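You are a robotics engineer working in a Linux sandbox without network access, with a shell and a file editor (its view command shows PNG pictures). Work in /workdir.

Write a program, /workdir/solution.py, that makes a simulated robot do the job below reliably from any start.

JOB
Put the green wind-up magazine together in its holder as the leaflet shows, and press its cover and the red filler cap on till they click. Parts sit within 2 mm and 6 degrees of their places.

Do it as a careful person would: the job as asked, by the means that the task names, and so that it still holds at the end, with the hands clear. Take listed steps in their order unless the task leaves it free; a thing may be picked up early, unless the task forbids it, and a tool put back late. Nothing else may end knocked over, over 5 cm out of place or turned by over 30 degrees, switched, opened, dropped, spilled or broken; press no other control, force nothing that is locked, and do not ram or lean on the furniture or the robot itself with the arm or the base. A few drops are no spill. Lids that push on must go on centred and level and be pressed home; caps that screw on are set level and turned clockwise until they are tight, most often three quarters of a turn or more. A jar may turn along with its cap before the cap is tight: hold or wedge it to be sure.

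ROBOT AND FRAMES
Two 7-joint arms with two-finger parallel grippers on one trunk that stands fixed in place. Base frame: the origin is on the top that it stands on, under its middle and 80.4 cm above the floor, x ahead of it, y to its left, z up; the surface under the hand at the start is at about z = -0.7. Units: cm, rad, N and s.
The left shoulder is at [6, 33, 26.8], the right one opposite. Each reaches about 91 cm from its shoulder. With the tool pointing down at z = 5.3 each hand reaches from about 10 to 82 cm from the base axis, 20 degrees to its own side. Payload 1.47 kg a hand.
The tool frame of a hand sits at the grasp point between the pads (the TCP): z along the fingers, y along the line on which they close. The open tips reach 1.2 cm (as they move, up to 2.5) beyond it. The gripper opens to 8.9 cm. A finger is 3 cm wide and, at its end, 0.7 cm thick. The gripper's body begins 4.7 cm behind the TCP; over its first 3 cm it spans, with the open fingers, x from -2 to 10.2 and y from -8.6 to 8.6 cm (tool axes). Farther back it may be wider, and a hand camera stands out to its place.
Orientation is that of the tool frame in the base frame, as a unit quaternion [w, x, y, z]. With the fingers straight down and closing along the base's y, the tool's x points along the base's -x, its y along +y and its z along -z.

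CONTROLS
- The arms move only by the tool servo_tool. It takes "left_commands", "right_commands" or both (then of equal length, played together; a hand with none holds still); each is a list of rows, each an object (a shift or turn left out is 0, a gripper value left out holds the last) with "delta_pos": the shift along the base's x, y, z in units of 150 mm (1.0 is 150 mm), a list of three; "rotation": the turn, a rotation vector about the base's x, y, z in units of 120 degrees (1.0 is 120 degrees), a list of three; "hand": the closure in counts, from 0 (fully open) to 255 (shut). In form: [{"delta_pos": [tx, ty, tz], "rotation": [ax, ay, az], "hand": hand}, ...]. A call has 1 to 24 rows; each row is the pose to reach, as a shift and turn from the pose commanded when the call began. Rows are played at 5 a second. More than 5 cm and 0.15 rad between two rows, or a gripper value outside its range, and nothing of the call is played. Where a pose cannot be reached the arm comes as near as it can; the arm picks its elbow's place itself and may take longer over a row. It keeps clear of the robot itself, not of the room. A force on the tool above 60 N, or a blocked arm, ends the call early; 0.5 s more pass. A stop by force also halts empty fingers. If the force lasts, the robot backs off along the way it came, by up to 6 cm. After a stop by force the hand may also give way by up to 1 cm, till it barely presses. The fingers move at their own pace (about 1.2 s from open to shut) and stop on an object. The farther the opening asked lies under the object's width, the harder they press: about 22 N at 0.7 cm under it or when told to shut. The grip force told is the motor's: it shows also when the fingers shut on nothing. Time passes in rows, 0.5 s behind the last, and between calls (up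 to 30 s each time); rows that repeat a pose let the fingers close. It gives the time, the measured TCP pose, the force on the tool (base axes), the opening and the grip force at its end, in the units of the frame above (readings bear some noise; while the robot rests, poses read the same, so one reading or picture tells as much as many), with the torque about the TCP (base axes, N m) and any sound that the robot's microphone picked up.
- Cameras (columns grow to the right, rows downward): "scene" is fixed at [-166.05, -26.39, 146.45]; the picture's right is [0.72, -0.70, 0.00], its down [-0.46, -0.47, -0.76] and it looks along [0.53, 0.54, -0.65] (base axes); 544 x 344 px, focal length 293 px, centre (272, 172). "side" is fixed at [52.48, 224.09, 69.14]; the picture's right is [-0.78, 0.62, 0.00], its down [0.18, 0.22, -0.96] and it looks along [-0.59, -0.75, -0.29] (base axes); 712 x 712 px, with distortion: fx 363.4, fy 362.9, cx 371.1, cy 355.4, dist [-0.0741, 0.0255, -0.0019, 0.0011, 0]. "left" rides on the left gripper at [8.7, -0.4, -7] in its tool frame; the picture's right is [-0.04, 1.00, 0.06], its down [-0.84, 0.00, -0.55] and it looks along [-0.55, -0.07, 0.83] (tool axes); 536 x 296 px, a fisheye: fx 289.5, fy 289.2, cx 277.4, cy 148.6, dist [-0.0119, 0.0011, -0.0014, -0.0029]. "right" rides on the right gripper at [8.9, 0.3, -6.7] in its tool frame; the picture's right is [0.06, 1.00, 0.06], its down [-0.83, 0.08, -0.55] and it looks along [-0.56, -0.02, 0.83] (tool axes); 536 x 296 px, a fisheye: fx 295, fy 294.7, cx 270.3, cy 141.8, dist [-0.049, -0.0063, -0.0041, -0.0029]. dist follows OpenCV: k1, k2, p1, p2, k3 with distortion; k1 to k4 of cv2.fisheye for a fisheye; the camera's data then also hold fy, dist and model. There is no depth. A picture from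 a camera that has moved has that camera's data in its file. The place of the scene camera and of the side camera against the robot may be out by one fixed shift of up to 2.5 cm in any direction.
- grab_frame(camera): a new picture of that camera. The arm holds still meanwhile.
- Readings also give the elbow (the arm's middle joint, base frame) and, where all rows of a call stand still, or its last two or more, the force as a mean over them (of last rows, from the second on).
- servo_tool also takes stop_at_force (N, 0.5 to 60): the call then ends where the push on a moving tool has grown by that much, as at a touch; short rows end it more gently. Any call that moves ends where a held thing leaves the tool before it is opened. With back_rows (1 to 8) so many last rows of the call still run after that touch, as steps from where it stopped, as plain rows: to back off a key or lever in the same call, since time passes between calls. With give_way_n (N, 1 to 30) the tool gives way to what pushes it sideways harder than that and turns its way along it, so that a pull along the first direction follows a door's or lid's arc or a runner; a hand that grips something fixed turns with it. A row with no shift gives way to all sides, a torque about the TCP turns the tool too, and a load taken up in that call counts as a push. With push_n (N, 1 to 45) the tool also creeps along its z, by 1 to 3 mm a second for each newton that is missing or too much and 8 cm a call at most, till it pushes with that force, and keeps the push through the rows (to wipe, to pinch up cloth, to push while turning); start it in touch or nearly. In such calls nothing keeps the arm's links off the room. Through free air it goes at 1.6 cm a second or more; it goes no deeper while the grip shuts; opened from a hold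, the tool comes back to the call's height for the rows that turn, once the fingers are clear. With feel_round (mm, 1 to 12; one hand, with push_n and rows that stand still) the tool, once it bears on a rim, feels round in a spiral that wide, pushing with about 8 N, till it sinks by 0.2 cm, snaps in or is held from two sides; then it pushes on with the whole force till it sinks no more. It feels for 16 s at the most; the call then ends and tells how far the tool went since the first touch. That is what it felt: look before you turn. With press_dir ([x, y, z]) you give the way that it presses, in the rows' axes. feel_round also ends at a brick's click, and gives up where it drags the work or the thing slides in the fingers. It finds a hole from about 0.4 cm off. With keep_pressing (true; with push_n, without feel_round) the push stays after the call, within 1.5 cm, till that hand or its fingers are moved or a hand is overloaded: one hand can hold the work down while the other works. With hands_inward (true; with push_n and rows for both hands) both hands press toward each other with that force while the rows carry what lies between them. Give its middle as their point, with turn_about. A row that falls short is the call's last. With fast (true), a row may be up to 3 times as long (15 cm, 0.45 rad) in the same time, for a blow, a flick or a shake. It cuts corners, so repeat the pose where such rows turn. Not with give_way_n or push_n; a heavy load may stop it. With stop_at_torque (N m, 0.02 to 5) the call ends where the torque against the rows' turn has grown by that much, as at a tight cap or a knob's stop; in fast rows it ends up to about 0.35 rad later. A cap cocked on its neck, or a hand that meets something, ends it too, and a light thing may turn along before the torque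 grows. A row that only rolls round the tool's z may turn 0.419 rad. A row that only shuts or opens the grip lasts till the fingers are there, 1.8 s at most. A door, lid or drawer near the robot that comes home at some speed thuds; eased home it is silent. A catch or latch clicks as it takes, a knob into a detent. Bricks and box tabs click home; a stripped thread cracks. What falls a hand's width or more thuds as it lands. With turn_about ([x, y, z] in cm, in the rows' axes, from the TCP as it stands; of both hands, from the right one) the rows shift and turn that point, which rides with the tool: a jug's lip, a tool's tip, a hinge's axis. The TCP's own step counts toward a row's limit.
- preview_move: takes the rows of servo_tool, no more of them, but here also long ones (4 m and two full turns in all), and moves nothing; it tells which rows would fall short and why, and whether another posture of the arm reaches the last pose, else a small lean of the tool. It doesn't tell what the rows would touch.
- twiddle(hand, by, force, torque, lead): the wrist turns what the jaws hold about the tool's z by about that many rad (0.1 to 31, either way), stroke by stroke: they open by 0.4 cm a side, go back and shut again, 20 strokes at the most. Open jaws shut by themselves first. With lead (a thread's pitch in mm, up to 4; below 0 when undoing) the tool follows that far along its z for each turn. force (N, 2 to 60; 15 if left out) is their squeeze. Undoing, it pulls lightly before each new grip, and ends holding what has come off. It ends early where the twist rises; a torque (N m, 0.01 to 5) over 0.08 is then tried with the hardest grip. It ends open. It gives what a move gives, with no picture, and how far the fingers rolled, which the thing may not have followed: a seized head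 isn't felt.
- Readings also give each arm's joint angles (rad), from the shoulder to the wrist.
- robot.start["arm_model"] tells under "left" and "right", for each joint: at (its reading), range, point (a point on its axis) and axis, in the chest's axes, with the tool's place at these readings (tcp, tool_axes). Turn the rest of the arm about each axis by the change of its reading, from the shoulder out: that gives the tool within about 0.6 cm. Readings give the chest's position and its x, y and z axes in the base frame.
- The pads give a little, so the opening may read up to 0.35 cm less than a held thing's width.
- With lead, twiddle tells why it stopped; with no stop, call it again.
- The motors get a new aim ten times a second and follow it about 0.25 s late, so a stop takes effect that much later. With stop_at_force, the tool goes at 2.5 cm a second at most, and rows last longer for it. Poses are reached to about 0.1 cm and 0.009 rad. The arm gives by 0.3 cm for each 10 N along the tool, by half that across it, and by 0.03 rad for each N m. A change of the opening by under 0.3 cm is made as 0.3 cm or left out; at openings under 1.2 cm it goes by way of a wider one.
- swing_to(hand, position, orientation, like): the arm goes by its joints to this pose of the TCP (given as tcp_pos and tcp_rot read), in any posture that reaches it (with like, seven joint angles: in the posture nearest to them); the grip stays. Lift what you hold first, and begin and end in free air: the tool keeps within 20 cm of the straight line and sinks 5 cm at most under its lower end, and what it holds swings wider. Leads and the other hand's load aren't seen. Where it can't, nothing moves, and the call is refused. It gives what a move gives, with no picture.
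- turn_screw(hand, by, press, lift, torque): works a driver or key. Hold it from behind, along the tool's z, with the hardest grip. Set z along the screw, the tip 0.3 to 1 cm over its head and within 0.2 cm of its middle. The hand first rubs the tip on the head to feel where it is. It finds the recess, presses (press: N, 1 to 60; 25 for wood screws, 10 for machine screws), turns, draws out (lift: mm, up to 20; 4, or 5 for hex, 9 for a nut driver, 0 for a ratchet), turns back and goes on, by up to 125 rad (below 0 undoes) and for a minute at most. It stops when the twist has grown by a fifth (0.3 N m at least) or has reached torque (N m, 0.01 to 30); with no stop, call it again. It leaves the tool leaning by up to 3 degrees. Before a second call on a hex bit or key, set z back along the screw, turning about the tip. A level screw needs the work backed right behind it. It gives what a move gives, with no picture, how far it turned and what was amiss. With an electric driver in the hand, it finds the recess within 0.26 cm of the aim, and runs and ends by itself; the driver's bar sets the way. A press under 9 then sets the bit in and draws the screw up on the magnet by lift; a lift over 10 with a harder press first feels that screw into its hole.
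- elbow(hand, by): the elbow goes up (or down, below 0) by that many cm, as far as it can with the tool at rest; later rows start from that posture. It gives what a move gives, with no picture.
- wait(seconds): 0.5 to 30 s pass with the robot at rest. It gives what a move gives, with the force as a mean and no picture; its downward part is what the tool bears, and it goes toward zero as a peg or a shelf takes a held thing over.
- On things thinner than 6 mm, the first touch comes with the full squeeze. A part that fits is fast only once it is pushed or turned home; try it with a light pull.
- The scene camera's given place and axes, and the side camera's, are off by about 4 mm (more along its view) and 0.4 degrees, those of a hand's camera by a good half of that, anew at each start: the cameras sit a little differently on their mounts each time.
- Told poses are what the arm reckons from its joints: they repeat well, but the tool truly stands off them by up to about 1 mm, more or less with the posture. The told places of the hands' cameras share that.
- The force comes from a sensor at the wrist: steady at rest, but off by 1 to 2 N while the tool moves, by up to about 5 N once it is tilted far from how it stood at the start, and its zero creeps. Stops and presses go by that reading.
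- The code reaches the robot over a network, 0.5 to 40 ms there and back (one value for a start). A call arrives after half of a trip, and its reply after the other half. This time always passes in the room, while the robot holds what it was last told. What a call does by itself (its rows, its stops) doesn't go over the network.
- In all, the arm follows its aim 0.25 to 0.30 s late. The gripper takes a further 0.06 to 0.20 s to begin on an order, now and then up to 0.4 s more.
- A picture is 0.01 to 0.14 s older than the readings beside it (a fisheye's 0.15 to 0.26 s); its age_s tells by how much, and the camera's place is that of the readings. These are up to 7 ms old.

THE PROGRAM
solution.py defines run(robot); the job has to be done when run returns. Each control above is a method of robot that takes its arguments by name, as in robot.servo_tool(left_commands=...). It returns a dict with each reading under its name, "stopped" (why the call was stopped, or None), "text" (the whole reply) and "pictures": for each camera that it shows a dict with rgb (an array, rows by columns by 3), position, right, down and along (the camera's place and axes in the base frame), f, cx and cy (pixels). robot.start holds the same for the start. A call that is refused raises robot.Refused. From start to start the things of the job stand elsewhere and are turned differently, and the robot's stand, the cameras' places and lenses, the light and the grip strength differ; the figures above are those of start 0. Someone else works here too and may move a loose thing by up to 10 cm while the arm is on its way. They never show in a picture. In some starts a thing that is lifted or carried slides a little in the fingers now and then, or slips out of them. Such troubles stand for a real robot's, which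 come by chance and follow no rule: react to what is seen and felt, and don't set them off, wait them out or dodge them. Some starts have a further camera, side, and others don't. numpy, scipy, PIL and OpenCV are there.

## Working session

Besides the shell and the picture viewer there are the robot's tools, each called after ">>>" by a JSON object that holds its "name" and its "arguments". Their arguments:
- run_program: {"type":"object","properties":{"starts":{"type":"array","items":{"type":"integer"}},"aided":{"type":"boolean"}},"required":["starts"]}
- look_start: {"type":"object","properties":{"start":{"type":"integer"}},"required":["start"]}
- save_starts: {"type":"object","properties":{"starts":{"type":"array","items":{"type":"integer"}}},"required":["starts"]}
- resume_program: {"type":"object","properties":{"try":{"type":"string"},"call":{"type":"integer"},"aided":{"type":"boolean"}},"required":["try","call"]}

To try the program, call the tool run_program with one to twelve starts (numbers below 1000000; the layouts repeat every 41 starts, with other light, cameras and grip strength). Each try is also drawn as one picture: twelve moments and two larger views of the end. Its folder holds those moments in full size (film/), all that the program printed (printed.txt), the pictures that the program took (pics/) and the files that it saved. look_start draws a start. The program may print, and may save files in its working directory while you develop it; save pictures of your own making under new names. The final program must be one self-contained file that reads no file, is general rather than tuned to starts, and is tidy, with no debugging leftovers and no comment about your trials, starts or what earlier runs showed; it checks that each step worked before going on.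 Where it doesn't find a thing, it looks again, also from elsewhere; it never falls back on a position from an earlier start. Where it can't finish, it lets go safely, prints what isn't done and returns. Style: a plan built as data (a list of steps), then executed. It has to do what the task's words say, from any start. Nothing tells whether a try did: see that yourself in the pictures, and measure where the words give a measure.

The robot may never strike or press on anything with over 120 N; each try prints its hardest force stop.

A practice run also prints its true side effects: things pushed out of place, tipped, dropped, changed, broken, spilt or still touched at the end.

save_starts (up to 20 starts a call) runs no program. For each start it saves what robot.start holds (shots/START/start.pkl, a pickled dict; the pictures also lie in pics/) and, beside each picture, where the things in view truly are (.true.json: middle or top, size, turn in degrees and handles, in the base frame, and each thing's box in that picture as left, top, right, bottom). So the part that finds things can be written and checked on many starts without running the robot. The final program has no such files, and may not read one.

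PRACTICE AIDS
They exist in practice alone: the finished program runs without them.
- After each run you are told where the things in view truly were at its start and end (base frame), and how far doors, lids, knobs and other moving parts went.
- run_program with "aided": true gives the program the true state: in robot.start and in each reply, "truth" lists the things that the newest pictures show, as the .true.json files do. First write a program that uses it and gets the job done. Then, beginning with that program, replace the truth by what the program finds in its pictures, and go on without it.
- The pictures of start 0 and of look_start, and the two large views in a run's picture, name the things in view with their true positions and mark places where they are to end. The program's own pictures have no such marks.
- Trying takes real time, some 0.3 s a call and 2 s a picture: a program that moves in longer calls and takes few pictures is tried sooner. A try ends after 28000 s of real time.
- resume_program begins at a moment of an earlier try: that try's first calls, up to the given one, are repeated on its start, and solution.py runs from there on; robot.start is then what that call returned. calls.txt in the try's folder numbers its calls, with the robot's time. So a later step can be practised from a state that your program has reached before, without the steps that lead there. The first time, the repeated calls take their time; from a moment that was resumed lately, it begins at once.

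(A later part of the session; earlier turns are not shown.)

View /workdir/runs/051_start1051/film.png

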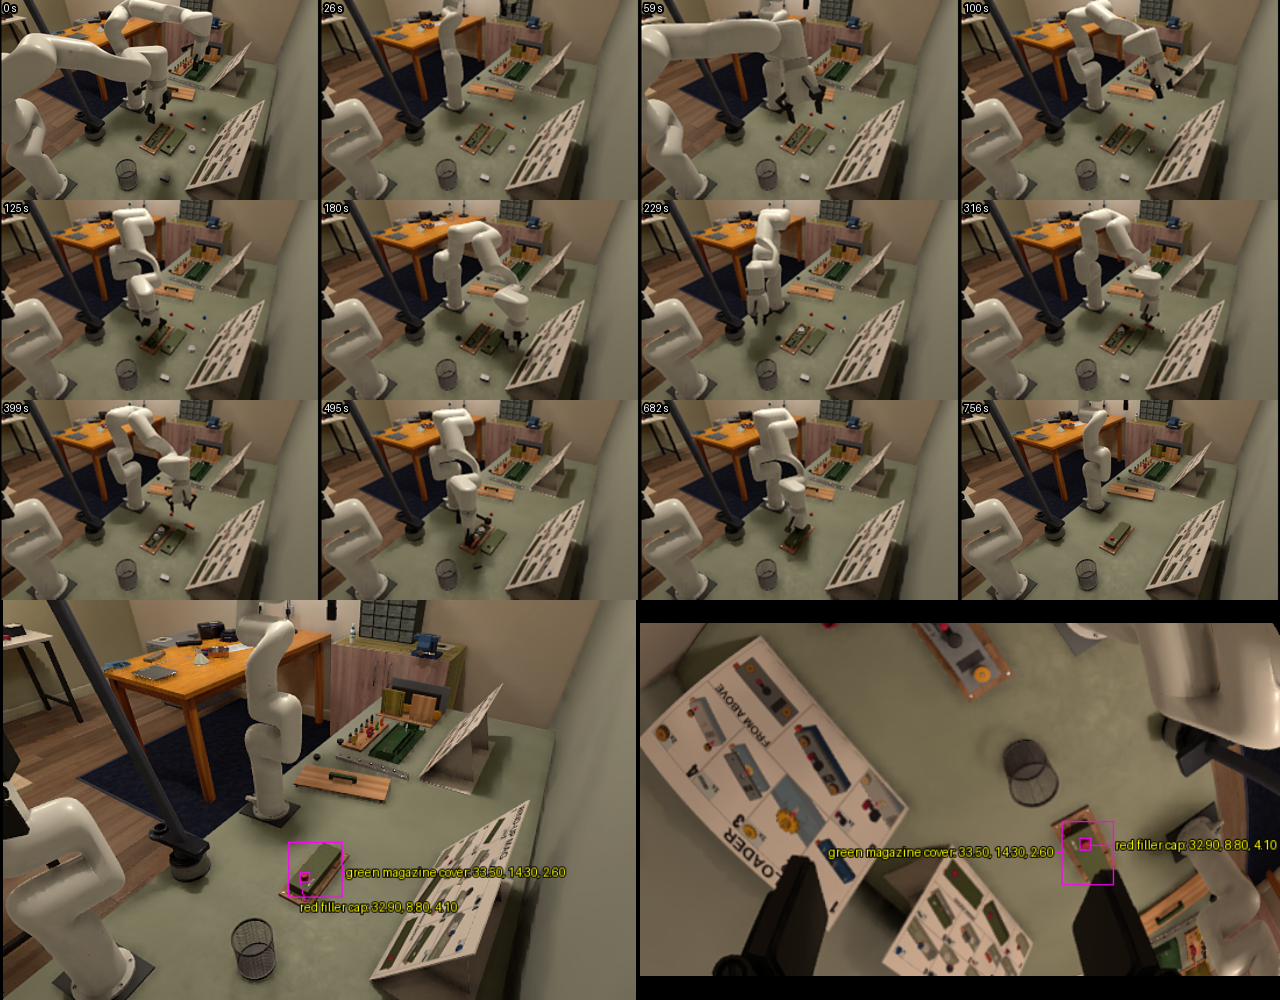

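View /workdir/runs/051_start1056/film.png

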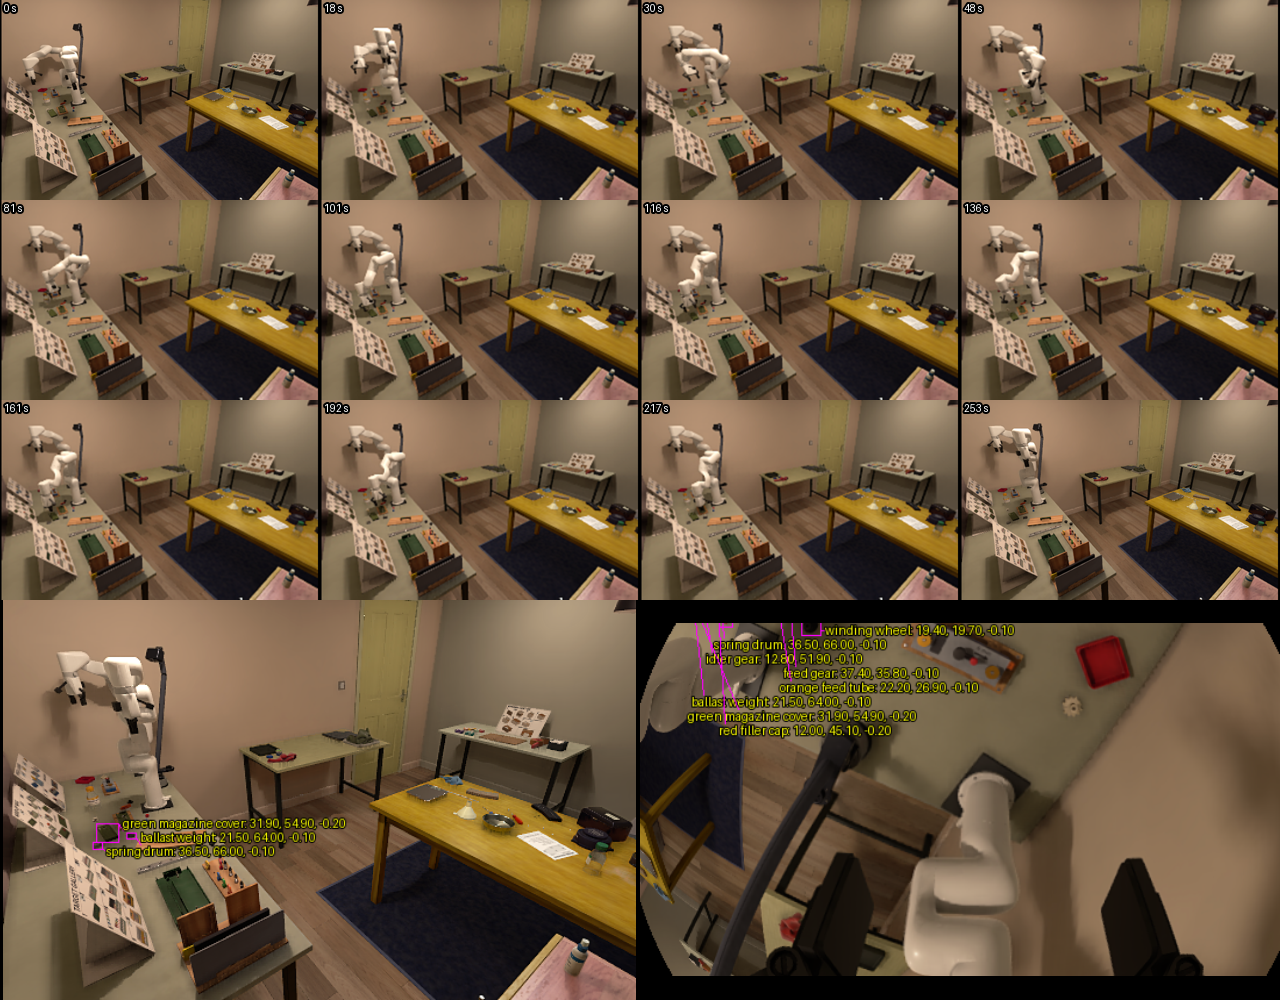

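```bash
cd /workdir && cat src/a_head.py src/h_bench.py
```

```text
"""Assembles the green wind-up magazine in its holder.

The hand cameras survey the bench, are calibrated on the holder, and measure
every part by fitting its edges. Lengths are in cm, angles in rad, forces in N.
"""
from dataclasses import dataclass
from itertools import chain, islice, product

import cv2
import numpy as np
from scipy import ndimage
from scipy.spatial.transform import Rotation

UP = np.array([0.0, 0.0, 1.0])
COMPASS = np.array([[np.cos(angle), np.sin(angle)] for angle in np.radians(np.arange(0, 360, 5))])
FULL_OPENING = 8.88


class Trouble(Exception):
    """A step did not work."""


def turn(vector):
    """The matrix of a rotation vector."""
    return cv2.Rodrigues(np.asarray(vector, float))[0]


def turn_between(start, end):
    return Rotation.from_matrix(end @ start.T).as_rotvec()


def wrap(angle):
    return (angle + np.pi) % (2 * np.pi) - np.pi


def unit(vectors):
    return vectors / (np.linalg.norm(vectors, axis=-1, keepdims=True) + 1e-12)


def tool_axes(heading, pitch=0.0):
    """Fingers down, the camera's side toward `heading` and raised by `pitch`."""
    return turn([0, 0, heading]) @ turn([0, -pitch, 0]) @ np.diag([1.0, -1.0, -1.0])


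def tip_reach(opening):
    """How far the finger tips stand beyond the TCP; they swing on 5.5 cm links."""
    return np.sqrt(5.5 ** 2 - (opening / 2 - 0.89) ** 2) - 3.0


@dataclass
class Pose:
    position: np.ndarray
    axes: np.ndarray

    def shifted(self, shift):
        return Pose(self.position + shift, self.axes)

    def at_height(self, z):
        return Pose(np.r_[self.position[:2], z], self.axes)

    def turned(self, angle):
        """Turned about the vertical through its origin."""
        return Pose(self.position, turn(angle * UP) @ self.axes)

    def world(self, points):
        return points @ self.axes.T + self.position

    def local(self, points):
        return (points - self.position) @ self.axes

    def carry(self, inner):
        """The pose that `inner`, given in this frame, has outside it."""
        return Pose(self.world(inner.position), self.axes @ inner.axes)

    def inverse(self):
        return Pose(self.local(np.zeros(3)), self.axes.T)

    def backed_off(self, distance):
        return self.shifted(-distance * self.axes[:, 2])

    def apart(self, other):
        """The distance to another pose, with a radian counted as 10 cm."""
        return np.linalg.norm(self.position - other.position) + 7 * np.linalg.norm(self.axes - other.axes)
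# ---------------------------------------------------------------- moving about and looking

NO_LOAD = np.zeros((0, 3))
SURVEY_HEIGHT = 46
ALL_ROUND = np.radians([0, 180, 25, -25, 155, -155, 55, -55, 125, -125, 90, -90])
# Corners of the zone round the holder that the arms may use: along the bench, and toward the wall behind it.
WORK_ZONE = np.array([(side * x, y, 0) for side in (-1, 1) for x, y in ((64, -58), (66, 0), (55, 26), (20, 33))])
# The plainest last, when the places of the others are taken.
PARTS = (COVER, TUBE, CAP, IDLER, WHEEL, FEED, DRUM, BALLAST)
# The hand leans over the magazine only where the arm is cramped: pitches, and the most room that each counts for.
LEANS = {0: np.inf, 0.12: 1.2, -0.12: 1.2, 0.22: 1.05, -0.22: 1.05, 0.35: 0.9, -0.35: 0.9}


def tips_on(point, axes):
    """The tool's pose with the shut fingers on the point; if they lean, with their lower corner."""
    corner = np.clip(-10 * axes[2, 0], -1.2, 1.2)
    return Pose(point + 0.25 * abs(axes[2, 0]) * UP - axes @ (corner, 0, tip_reach(0)), axes)


class Bench:
    """The two arms, of which one works while the other is parked, and what they know of the bench."""

    def __init__(self, robot):
        readings = dict(robot.start)
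        self.arms = [Arm(robot, side, readings) for side in ("right", "left")]
        self.space = Space(self.arms)
        self.working = None
        self.holder = self.shell = self.relief = None
        self.holder_for = {}  # the holder's state as each calibrated arm measures it
        self.too_far = None   # an arm that cannot look at the holder from enough sides to work in it
        self.overviews = []   # not yet taken into the relief
        self.refuted = []     # sightings that a close look did not bear out
        self.upset = {}       # parts that may have toppled or been lifted out of place, where that happened
        self.surveys = self.setbacks = 0
        self.loose, self.fitted = {}, {}

    @property
    def things(self):
        return [self.holder, self.shell, *self.loose.values(), *self.fitted.values()]

    @property
    def level(self):
        """The height of the bench top, on which the robot stands too."""
        return self.holder.world(-PLATE * UP)[2] if self.holder else -0.5

    def ground(self, pose):
        """The height of the bench or the holder under the pose."""
        return self.holder.state[Z] if self.holder.covers(pose.position, -1) else self.level

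    def others(self, shape):
        return [thing for thing in self.things if thing.shape is not shape]

    def travel(self, arm, goal, load=NO_LOAD, least=-1.0):
        """Takes the hand to the goal; False if there is no way with that much room."""
        if self.working is not arm and not self.withdraw():
            return False
        room, stops = self.space.route(arm, goal, load)
        if room < least and self.working and self.get_clear(arm, load):
            room, stops = self.space.route(arm, goal, load)
        if room >= least:
            self.working = arm
            if all(arm.swing(pose, joints) for pose, joints in stops):
                return True
            arm.refused.append(goal.position)
        arm.barred.append(goal)
        return False

    def withdraw(self, least=-1.0):
        """Takes the working arm back to where it was parked; False if there is no way with that much room."""
        arm = self.working
        if arm:
            goal = arm.chain(arm.parking)[2]
            arm.barred = [pose for pose in arm.barred if pose.apart(goal) > 2]
            if self.travel(arm, goal, least=least):
                self.working = None
        return not self.working

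    def retreat(self, arm, distance):
        """Draws the hand straight up, or back along its fingers if that leaves more room."""
        ways = arm.aim.shifted(distance * UP), arm.aim.backed_off(distance)
        arm.slide(max(ways, key=lambda pose: min(1.0, self.space.room_at(arm, [pose], arm.opening))), 2.0)

    def get_clear(self, arm, load):
        """Takes the hand out of a tight spot or an awkward lean; False if it is in neither."""
        tight = self.space.room(arm, [arm.joints], arm.opening) < 1
        awkward = arm.aim.axes[2, 2] > -0.8 and not len(load)
        if tight:
            self.retreat(arm, 5)
        if awkward:
            arm.straighten()
        return tight or awkward

    def lift_bars(self):
        """Lets the arms try those poses again that they have failed to reach."""
        for arm in self.arms:
            arm.barred, arm.refused = [], []

    def park(self, arm, work):
        """Moves the arm high up, away from the place of work and as far to its own side as it may go."""
        side, places = np.sign(arm.shoulder[1]), []
        for radius, outward, twist in product((26, 33, 40), np.linspace(-0.6, 1.5, 8), (-2, 0, 2)):
            pose = arm.from_polar(radius, side * outward, 56, twist, 0)
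            if self.space.room_at(arm, [pose], FULL_OPENING) >= AMPLE:
                merit = np.hypot(*(pose.position - work)[:2]) + 10 * outward - abs(twist - arm.polar(arm.aim)[3])
                places.append((merit, pose))
        for _, pose in sorted(places, key=lambda place: -place[0])[:12]:
            if self.travel(arm, pose, least=0):
                break
        arm.parking, self.working = arm.joints, None

    def choose(self, offers, arms=()):
        """Of `offers(arm)`, each (room, choice), the first with ample room or else the roomiest, with its arm.

        The working arm is preferred.
        """
        best = -np.inf, None, None
        for arm in sorted(arms or self.arms, key=lambda arm: arm is not self.working):
            handicap = 0.2 * abs(best[0]) if best[1] else 0.0
            for room, choice in offers(arm):
                if min(room, AMPLE) > best[0] + handicap:
                    best, handicap = (room, arm, choice), 0.01
                if best[0] >= AMPLE:
                    return best
        return best

    def view(self, target, distances, slants, headings):
        """A picture of the target from the first of these places that leaves room, or None."""
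        def offers(arm):
            for distance, heading in product(distances, headings):
                pose = arm.looking_at(target, distance, heading, slant)
                if self.space.sight_gap(arm, pose, target) > 1.5:
                    yield self.space.room_at(arm, [pose], FULL_OPENING, NO_LOAD), pose

        for slant in slants:
            for _ in range(3):
                room, arm, pose = self.choose(offers)
                if room < 1:
                    break
                if self.travel(arm, pose):
                    arm.set_opening(FULL_OPENING)
                    return Overview(arm.look(), np.vstack([MAST, *[each.silhouette(each.joints) for each in self.arms]]))
        return None

    def overview(self, spot, heading, distances=(SURVEY_HEIGHT,)):
        """Adds a picture from above the spot, if possible with the hand at that heading; None if out of reach."""
        overview = self.view(np.r_[spot[:2], self.level], distances, (0, 0.25, 0.5), heading + ALL_ROUND)
        if overview:
            self.overviews.append(overview)
        return overview

    def find_holder(self):
        """Searches the bench ahead, and trusts a sighting from right above, or one that an earlier picture bears out."""
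        ahead, sighted = np.array([24.0, 6.0, 0.0]), []
        for arm in self.arms:
            arm.rise(TALLEST + 8, 3.0)
            arm.parking = arm.joints
        self.park(self.arms[1], ahead)
        for offset in ((0, 0, 0), (0, 24, 0), (0, -18, 0), (12, 8, 0), (-8, 0, 0), (4, 42, 0), (0, 14, 0)):
            spot = ahead + offset
            for _ in range(3):
                overview = self.overview(spot, np.pi + 1.5 * self.setbacks, (SURVEY_HEIGHT, 55))
                holder = overview and overview.spot_holder(self.level)
                if not holder:
                    break
                expected = any(np.linalg.norm(holder.position - place) < 9 for place in [spot, *sighted])
                if expected and support([overview.view], holder, [in_holder(holder)]) > FAIR:
                    self.holder, self.shell = holder, in_holder(holder)
                    return
                spot = holder.position
                sighted.append(spot)
        raise Trouble("the holder with the green shell was not found")

    def make_room(self):
        zone = WORK_ZONE * np.sign(self.holder.pose.axes[0, 1])
        self.space.allow(np.c_[self.holder.pose.world(zone), np.zeros(len(zone))])
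        for arm in sorted(self.arms, key=lambda arm: arm is not self.working):
            self.park(arm, self.holder.position)

    def unseen_spots(self):
        """Spots round the holder that none of the overviews shows, those amid the largest patch first."""
        grid = ground_grid((0, 0), 36, 2, 0).reshape(-1, 3)
        spots = self.holder.pose.at_height(self.level + 1).world(grid[(np.hypot(*grid.T[:2]) < 35) & (abs(grid[:, 1]) < 21)])
        spots = spots[~np.any([overview.shows(spots) for overview in self.overviews], axis=0)]
        spots = [spot for spot in spots if gap_between(beads(spot, spot, 0, 1), self.space.posts) > 2]
        return sorted(spots, key=lambda spot: -np.sum(np.linalg.norm(spots - spot, axis=1) < 7))

    def survey(self):
        """Finds the loose parts and what else stands round the holder. Each survey looks from other places."""
        aside = COMPASS[19 * self.surveys % len(COMPASS)] * 7 * bool(self.surveys)
        heading = self.holder.state[YAW] + np.pi / 2 + self.surveys
        for spot in ((0, -12), (26, -8), (24, 13), (0, 13), (-26, 13), (-28, -8)):
            self.overview(self.holder.pose.world(np.r_[spot + aside, 0]), heading)
        if not self.overviews:
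            raise Trouble("no hand can look at the bench")
        for _ in range(4):
            any(self.overview(spot, heading, (SURVEY_HEIGHT, 36)) for spot in self.unseen_spots()[2::5])
        if not self.surveys:
            calibrate([overview.view for overview in self.overviews], self.holder,
                      self.holder.free(1, X, Y, Z) + self.holder.free(0.05, YAW, SCALE))
            self.relief = Relief(self.holder, self.space.feet)
        # Every third survey starts afresh, in case one part has been taken for another.
        self.loose = {shape: part for shape, part in self.loose.items() if part.merit > CLEAR and self.surveys % 3}
        for shape in PARTS:
            if shape not in self.fitted and shape not in self.loose:
                self.recognise(shape, self.holder.position, 45, FAINT)
        self.carve()
        self.surveys += 1

    def times_refuted(self, shape, place):
        return sum(wrong.shape is shape and np.linalg.norm(wrong.position - place) < 1.5 for wrong in self.refuted)

    def recognise(self, shape, centre, radius, needed):
        """Notes where the part lies on the bench, if the overviews show it with the needed merit; gives the merit."""
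        def doubt(place):
            if np.linalg.norm(place - centre) > radius:
                return 1.0
            towering = self.surveys > 0 and self.space.height_at(place) > 15
            # The corners of the arms' foot plates look like the weight.
            on_plate = shape is BALLAST and np.all(abs(place[:2] - self.space.feet[1:]) < (8.5, 7), axis=1).any()
            return 0.25 * sum([towering, on_plate, self.times_refuted(shape, place)])

        last = self.loose.pop(shape, Thing(shape, centre))
        like = Thing(shape, last.pose.at_height(self.level).position, last.state[YAW], self.holder.size, last.merit)
        merit, part = find_part(self.overviews, like, self.others(shape), doubt)
        if merit > needed:
            self.loose[shape], part.merit = part, merit
        return merit

    def keep_track(self, sought):
        """Notes it if the overviews show that someone has moved one of the other loose parts."""
        for shape, part in list(self.loose.items()):
            if shape not in (sought, SHELL) and any(overview.shows(part.middle[None]) for overview in self.overviews):
                self.recognise(shape, part.position, 11, FAIR)
                if shape not in self.loose or np.linalg.norm(self.loose[shape].position - part.position) < 1:
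                    self.loose[shape] = part

    def carve(self):
        kit = [self.holder, *[part for part in self.loose.values() if part.merit > CLEAR]]
        while self.overviews:
            self.relief.carve(self.overviews.pop(), self.level, kit)
        self.space.set_relief(self.relief.heights(), self.level)

    def perched(self, pose):
        return pose.position[2] > self.level + 0.3 or pose.axes[2, 2] < 0.995

    def locate(self, shape):
        """Finds the part afresh near its last known place; a lost one by a new survey, or else on the holder."""
        needed = FAIR
        if shape not in self.loose:
            self.survey()
            needed = FAINT
        last, merit = self.loose.get(shape, Thing(shape, self.holder.position, self.holder.state[YAW], self.holder.size)), 0.0
        heading = self.holder.state[YAW] + np.pi / 2 + self.setbacks * np.pi
        for quarter, distances in ((0, (30, 38, SURVEY_HEIGHT)), (np.pi / 2, (38, SURVEY_HEIGHT))):
            if (merit < CLEAR or shape in self.upset) and self.overview(last.position, heading + quarter, distances):
                merit = self.recognise(shape, last.position, 15, needed)
        latest = self.overviews[-1:]
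        likely = last.merit > CLEAR or needed == FAINT  # else a new survey is worth more than a closer look
        if shape in self.upset or (merit < FAIR and likely) or (merit < CLEAR and self.holder.covers(last.position, 4)):
            lead = self.loose[shape] if merit > CLEAR else last
            merit = self.examine(lead, FAIR if shape in self.upset else CLEAR)
            if merit < CLEAR and np.linalg.norm(self.upset.get(shape, lead).position - lead.position) > 6:
                self.examine(self.upset[shape], max(merit, FAIR))
        if shape in self.loose:
            self.keep_track(shape)
        self.carve()
        if shape not in self.loose:
            if needed == FAINT:
                self.refuted.clear()
            raise Trouble(f"the {shape.name} was not found")
        if shape.turns == 1 and not self.perched(self.loose[shape].pose):
            self.orient(self.loose[shape], latest)
        return self.loose[shape]

    def look_round(self, target):
        """Close pictures of the target from three sides."""
        sides = self.holder.state[YAW] + self.setbacks + np.array([1.2, 3.3, 5.1])
        return list(filter(None, (self.view(target, (20, 27), (0.5, 0.25), side + ALL_ROUND[[0, 2, 3, 6, 7]]) for side in sides)))

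    def locate_shell(self):
        last = self.loose.get(SHELL, self.shell)
        last = last.moved_to(last.pose.at_height(self.ground(last.pose)))
        shell = shell_near([overview.view for overview in self.look_round(last.position)], last)
        if shell.merit < FAIR:
            raise Trouble("the shell was not found")
        return shell

    def examine(self, last, needed):
        """Looks closely for a part that may have toppled, or may lie on the holder or in the magazine; gives the merit."""
        def merit(part):
            return part.merit - 0.01 * np.linalg.norm(part.middle - last.middle) - 0.25 * self.times_refuted(part.shape, part.position)

        overviews, part = list(self.overviews), last
        for _ in range(2):
            target = part.middle
            overviews += self.look_round(target)
            part = max(possible_lies(overviews, last, self.holder, self.others(last.shape)), key=merit, default=None)
            if not part or np.linalg.norm(part.middle - target) < 5:
                break
        if part and merit(part) > needed:
            self.loose[last.shape] = part
        return merit(part) if part else 0.0

    def orient(self, part, overviews):
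        """Tells the part's two ends apart, with the help of a picture from its side."""
        side = self.view(part.position + UP, (19, 26, 34), (0.55, 0.3), part.state[YAW] + np.pi / 2 + ALL_ROUND)
        views = [overview.view for overview in [*overviews, side] if overview]
        part.state[:] = right_way_round(views, part, self.others(part.shape)).state

    def free_places(self, part, angles=ALL_ROUND):
        """The part at places on the bench near the holder where it has 2.5 cm to spare all round, the nearest first."""
        spots = [self.holder.pose.world(np.array([x, y, 0.0])) for x, y in product(range(-21, 22, 7), (-14, -10, 0, 10, 14))]
        others = np.vstack([self.space.posts, *[other.spheres() for other in self.others(part.shape)]])
        for spot in sorted(spots, key=lambda spot: np.linalg.norm(spot - part.position)):
            if any(other.covers(spot) for other in self.others(part.shape)):
                continue
            for angle in angles:
                there = part.moved_to(Pose(spot, self.holder.pose.axes).at_height(self.level).turned(angle))
                if gap_between(there.spheres(), others) > 2.5 and self.space.above_relief(there.spheres() + (0, 0, 3, 0)) > 2.9:
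                    yield there

    def hover(self, arm, points, angles=ALL_ROUND):
        """Takes the finger tips to 3 cm over the first of the points at which there is room; gives that point."""
        def offers(arm):
            headings = sorted(self.holder.state[YAW] + angles, key=lambda heading: -np.sum(tool_axes(heading) * arm.aim.axes))
            for (pitch, worth), point, heading in product(LEANS.items(), points, headings):
                poses = [tips_on(point + height * UP, tool_axes(heading, pitch)) for height in (3, 0)]
                yield min(worth, self.space.room_at(arm, poses, arm.opening)), (point, poses[0])

        for _ in range(3):
            _, _, choice = self.choose(offers, [arm])
            if choice and self.travel(arm, choice[1]):
                return choice[0]
        raise Trouble(f"the {arm.side} hand found no way to the holder")

    def touch(self, arm, point, tolerance):
        """Lowers the shut fingers onto the point; gives how much higher than that they met something."""
        goal = tips_on(point, arm.aim.axes)
        arm.slide(goal.shifted(2.2 * UP))
        arm.set_opening(0)
        return arm.lower(goal, tolerance, tolerance)

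    def feel(self, arm, points):
        """How much higher one of the points is felt than it was seen."""
        point = self.hover(arm, points)
        higher = self.touch(arm, point, 0.8)
        arm.rise(point[2] + 7)
        if not -0.7 < higher < 0.4 + 0.1 * min(self.setbacks, 3):
            raise Trouble("the work was not felt at the height at which it was seen")
        return higher

    def calibration_views(self, arm):
        """Pictures of the holder from far and from near, in directions that differ as much as there is room for."""
        def roomy(distance, slants):
            poses = [arm.looking_at(self.holder.position, distance, heading, slant)
                     for heading, slant in product(np.radians(np.arange(0, 360, 20)), slants)]
            return [pose for pose in poses if self.space.room_at(arm, [pose], FULL_OPENING, NO_LOAD) >= 2]

        near = roomy(19, (-0.05, 0.55))
        if len(near) < 8:
            near += roomy(27, (0.55, 0.8))
        chosen = near[:1]
        while len(chosen) < min(6, len(near)):
            chosen.append(max(near, key=lambda pose: min(
                np.linalg.norm((pose.axes - other.axes) * [[1], [1], [2.5]]) for other in chosen)))
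        chosen.sort(key=lambda pose: arm.polar(pose)[3])
        chosen[:0] = sorted(roomy(38, (0, 0.3)), key=lambda pose: arm.polar(pose)[3])[:1]
        arm.set_opening(FULL_OPENING)
        return [arm.look() for pose in chosen if self.travel(arm, pose, least=1.0)]

    def calibrate(self, arm):
        """Measures the holder, and the mounting of the arm's camera: the ground plan by sight and heights by touch."""
        if arm in self.holder_for:
            self.holder.state[:] = self.holder_for[arm]
            return
        views, around, first = self.calibration_views(arm), self.things[2:], not self.holder_for
        holder = self.holder.moved_to(self.holder.pose)
        plan = holder.free(1, X, Y) + holder.free(0.05, YAW) + holder.free(0.05, SCALE) * first
        heights = holder.free(1, Z) + holder.free(0.05, STRETCH) * first
        if len(views) < 3 or calibrate(views, holder, plan + heights, around) < 0.25:
            self.too_far = arm
            raise Trouble(f"the {arm.side} camera could not be calibrated on the holder")
        if first and support(views, in_holder(holder), around) < support(
                views, in_holder(holder.moved_to(holder.pose.turned(np.pi))), around):
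            holder.state[YAW] += np.pi
        self.holder.state[:] = holder.state
        spots = [there.position for there in self.free_places(Thing(FINGER_TIPS, holder.position), [0])]
        higher = self.feel(arm, np.roll(spots, -self.setbacks, axis=0))
        if first:
            pins = holder.world(np.c_[PINS, np.full(len(PINS), PIN_TOP)])
            holder.state[STRETCH] += (self.feel(arm, pins[[1, 0]]) - higher) / (PIN_TOP + PLATE)
        holder.state[Z] = self.level + higher + PLATE * holder.state[STRETCH]
        calibrate(views, holder, plan, around)
        self.holder.state[:] = self.holder_for[arm] = holder.state
```

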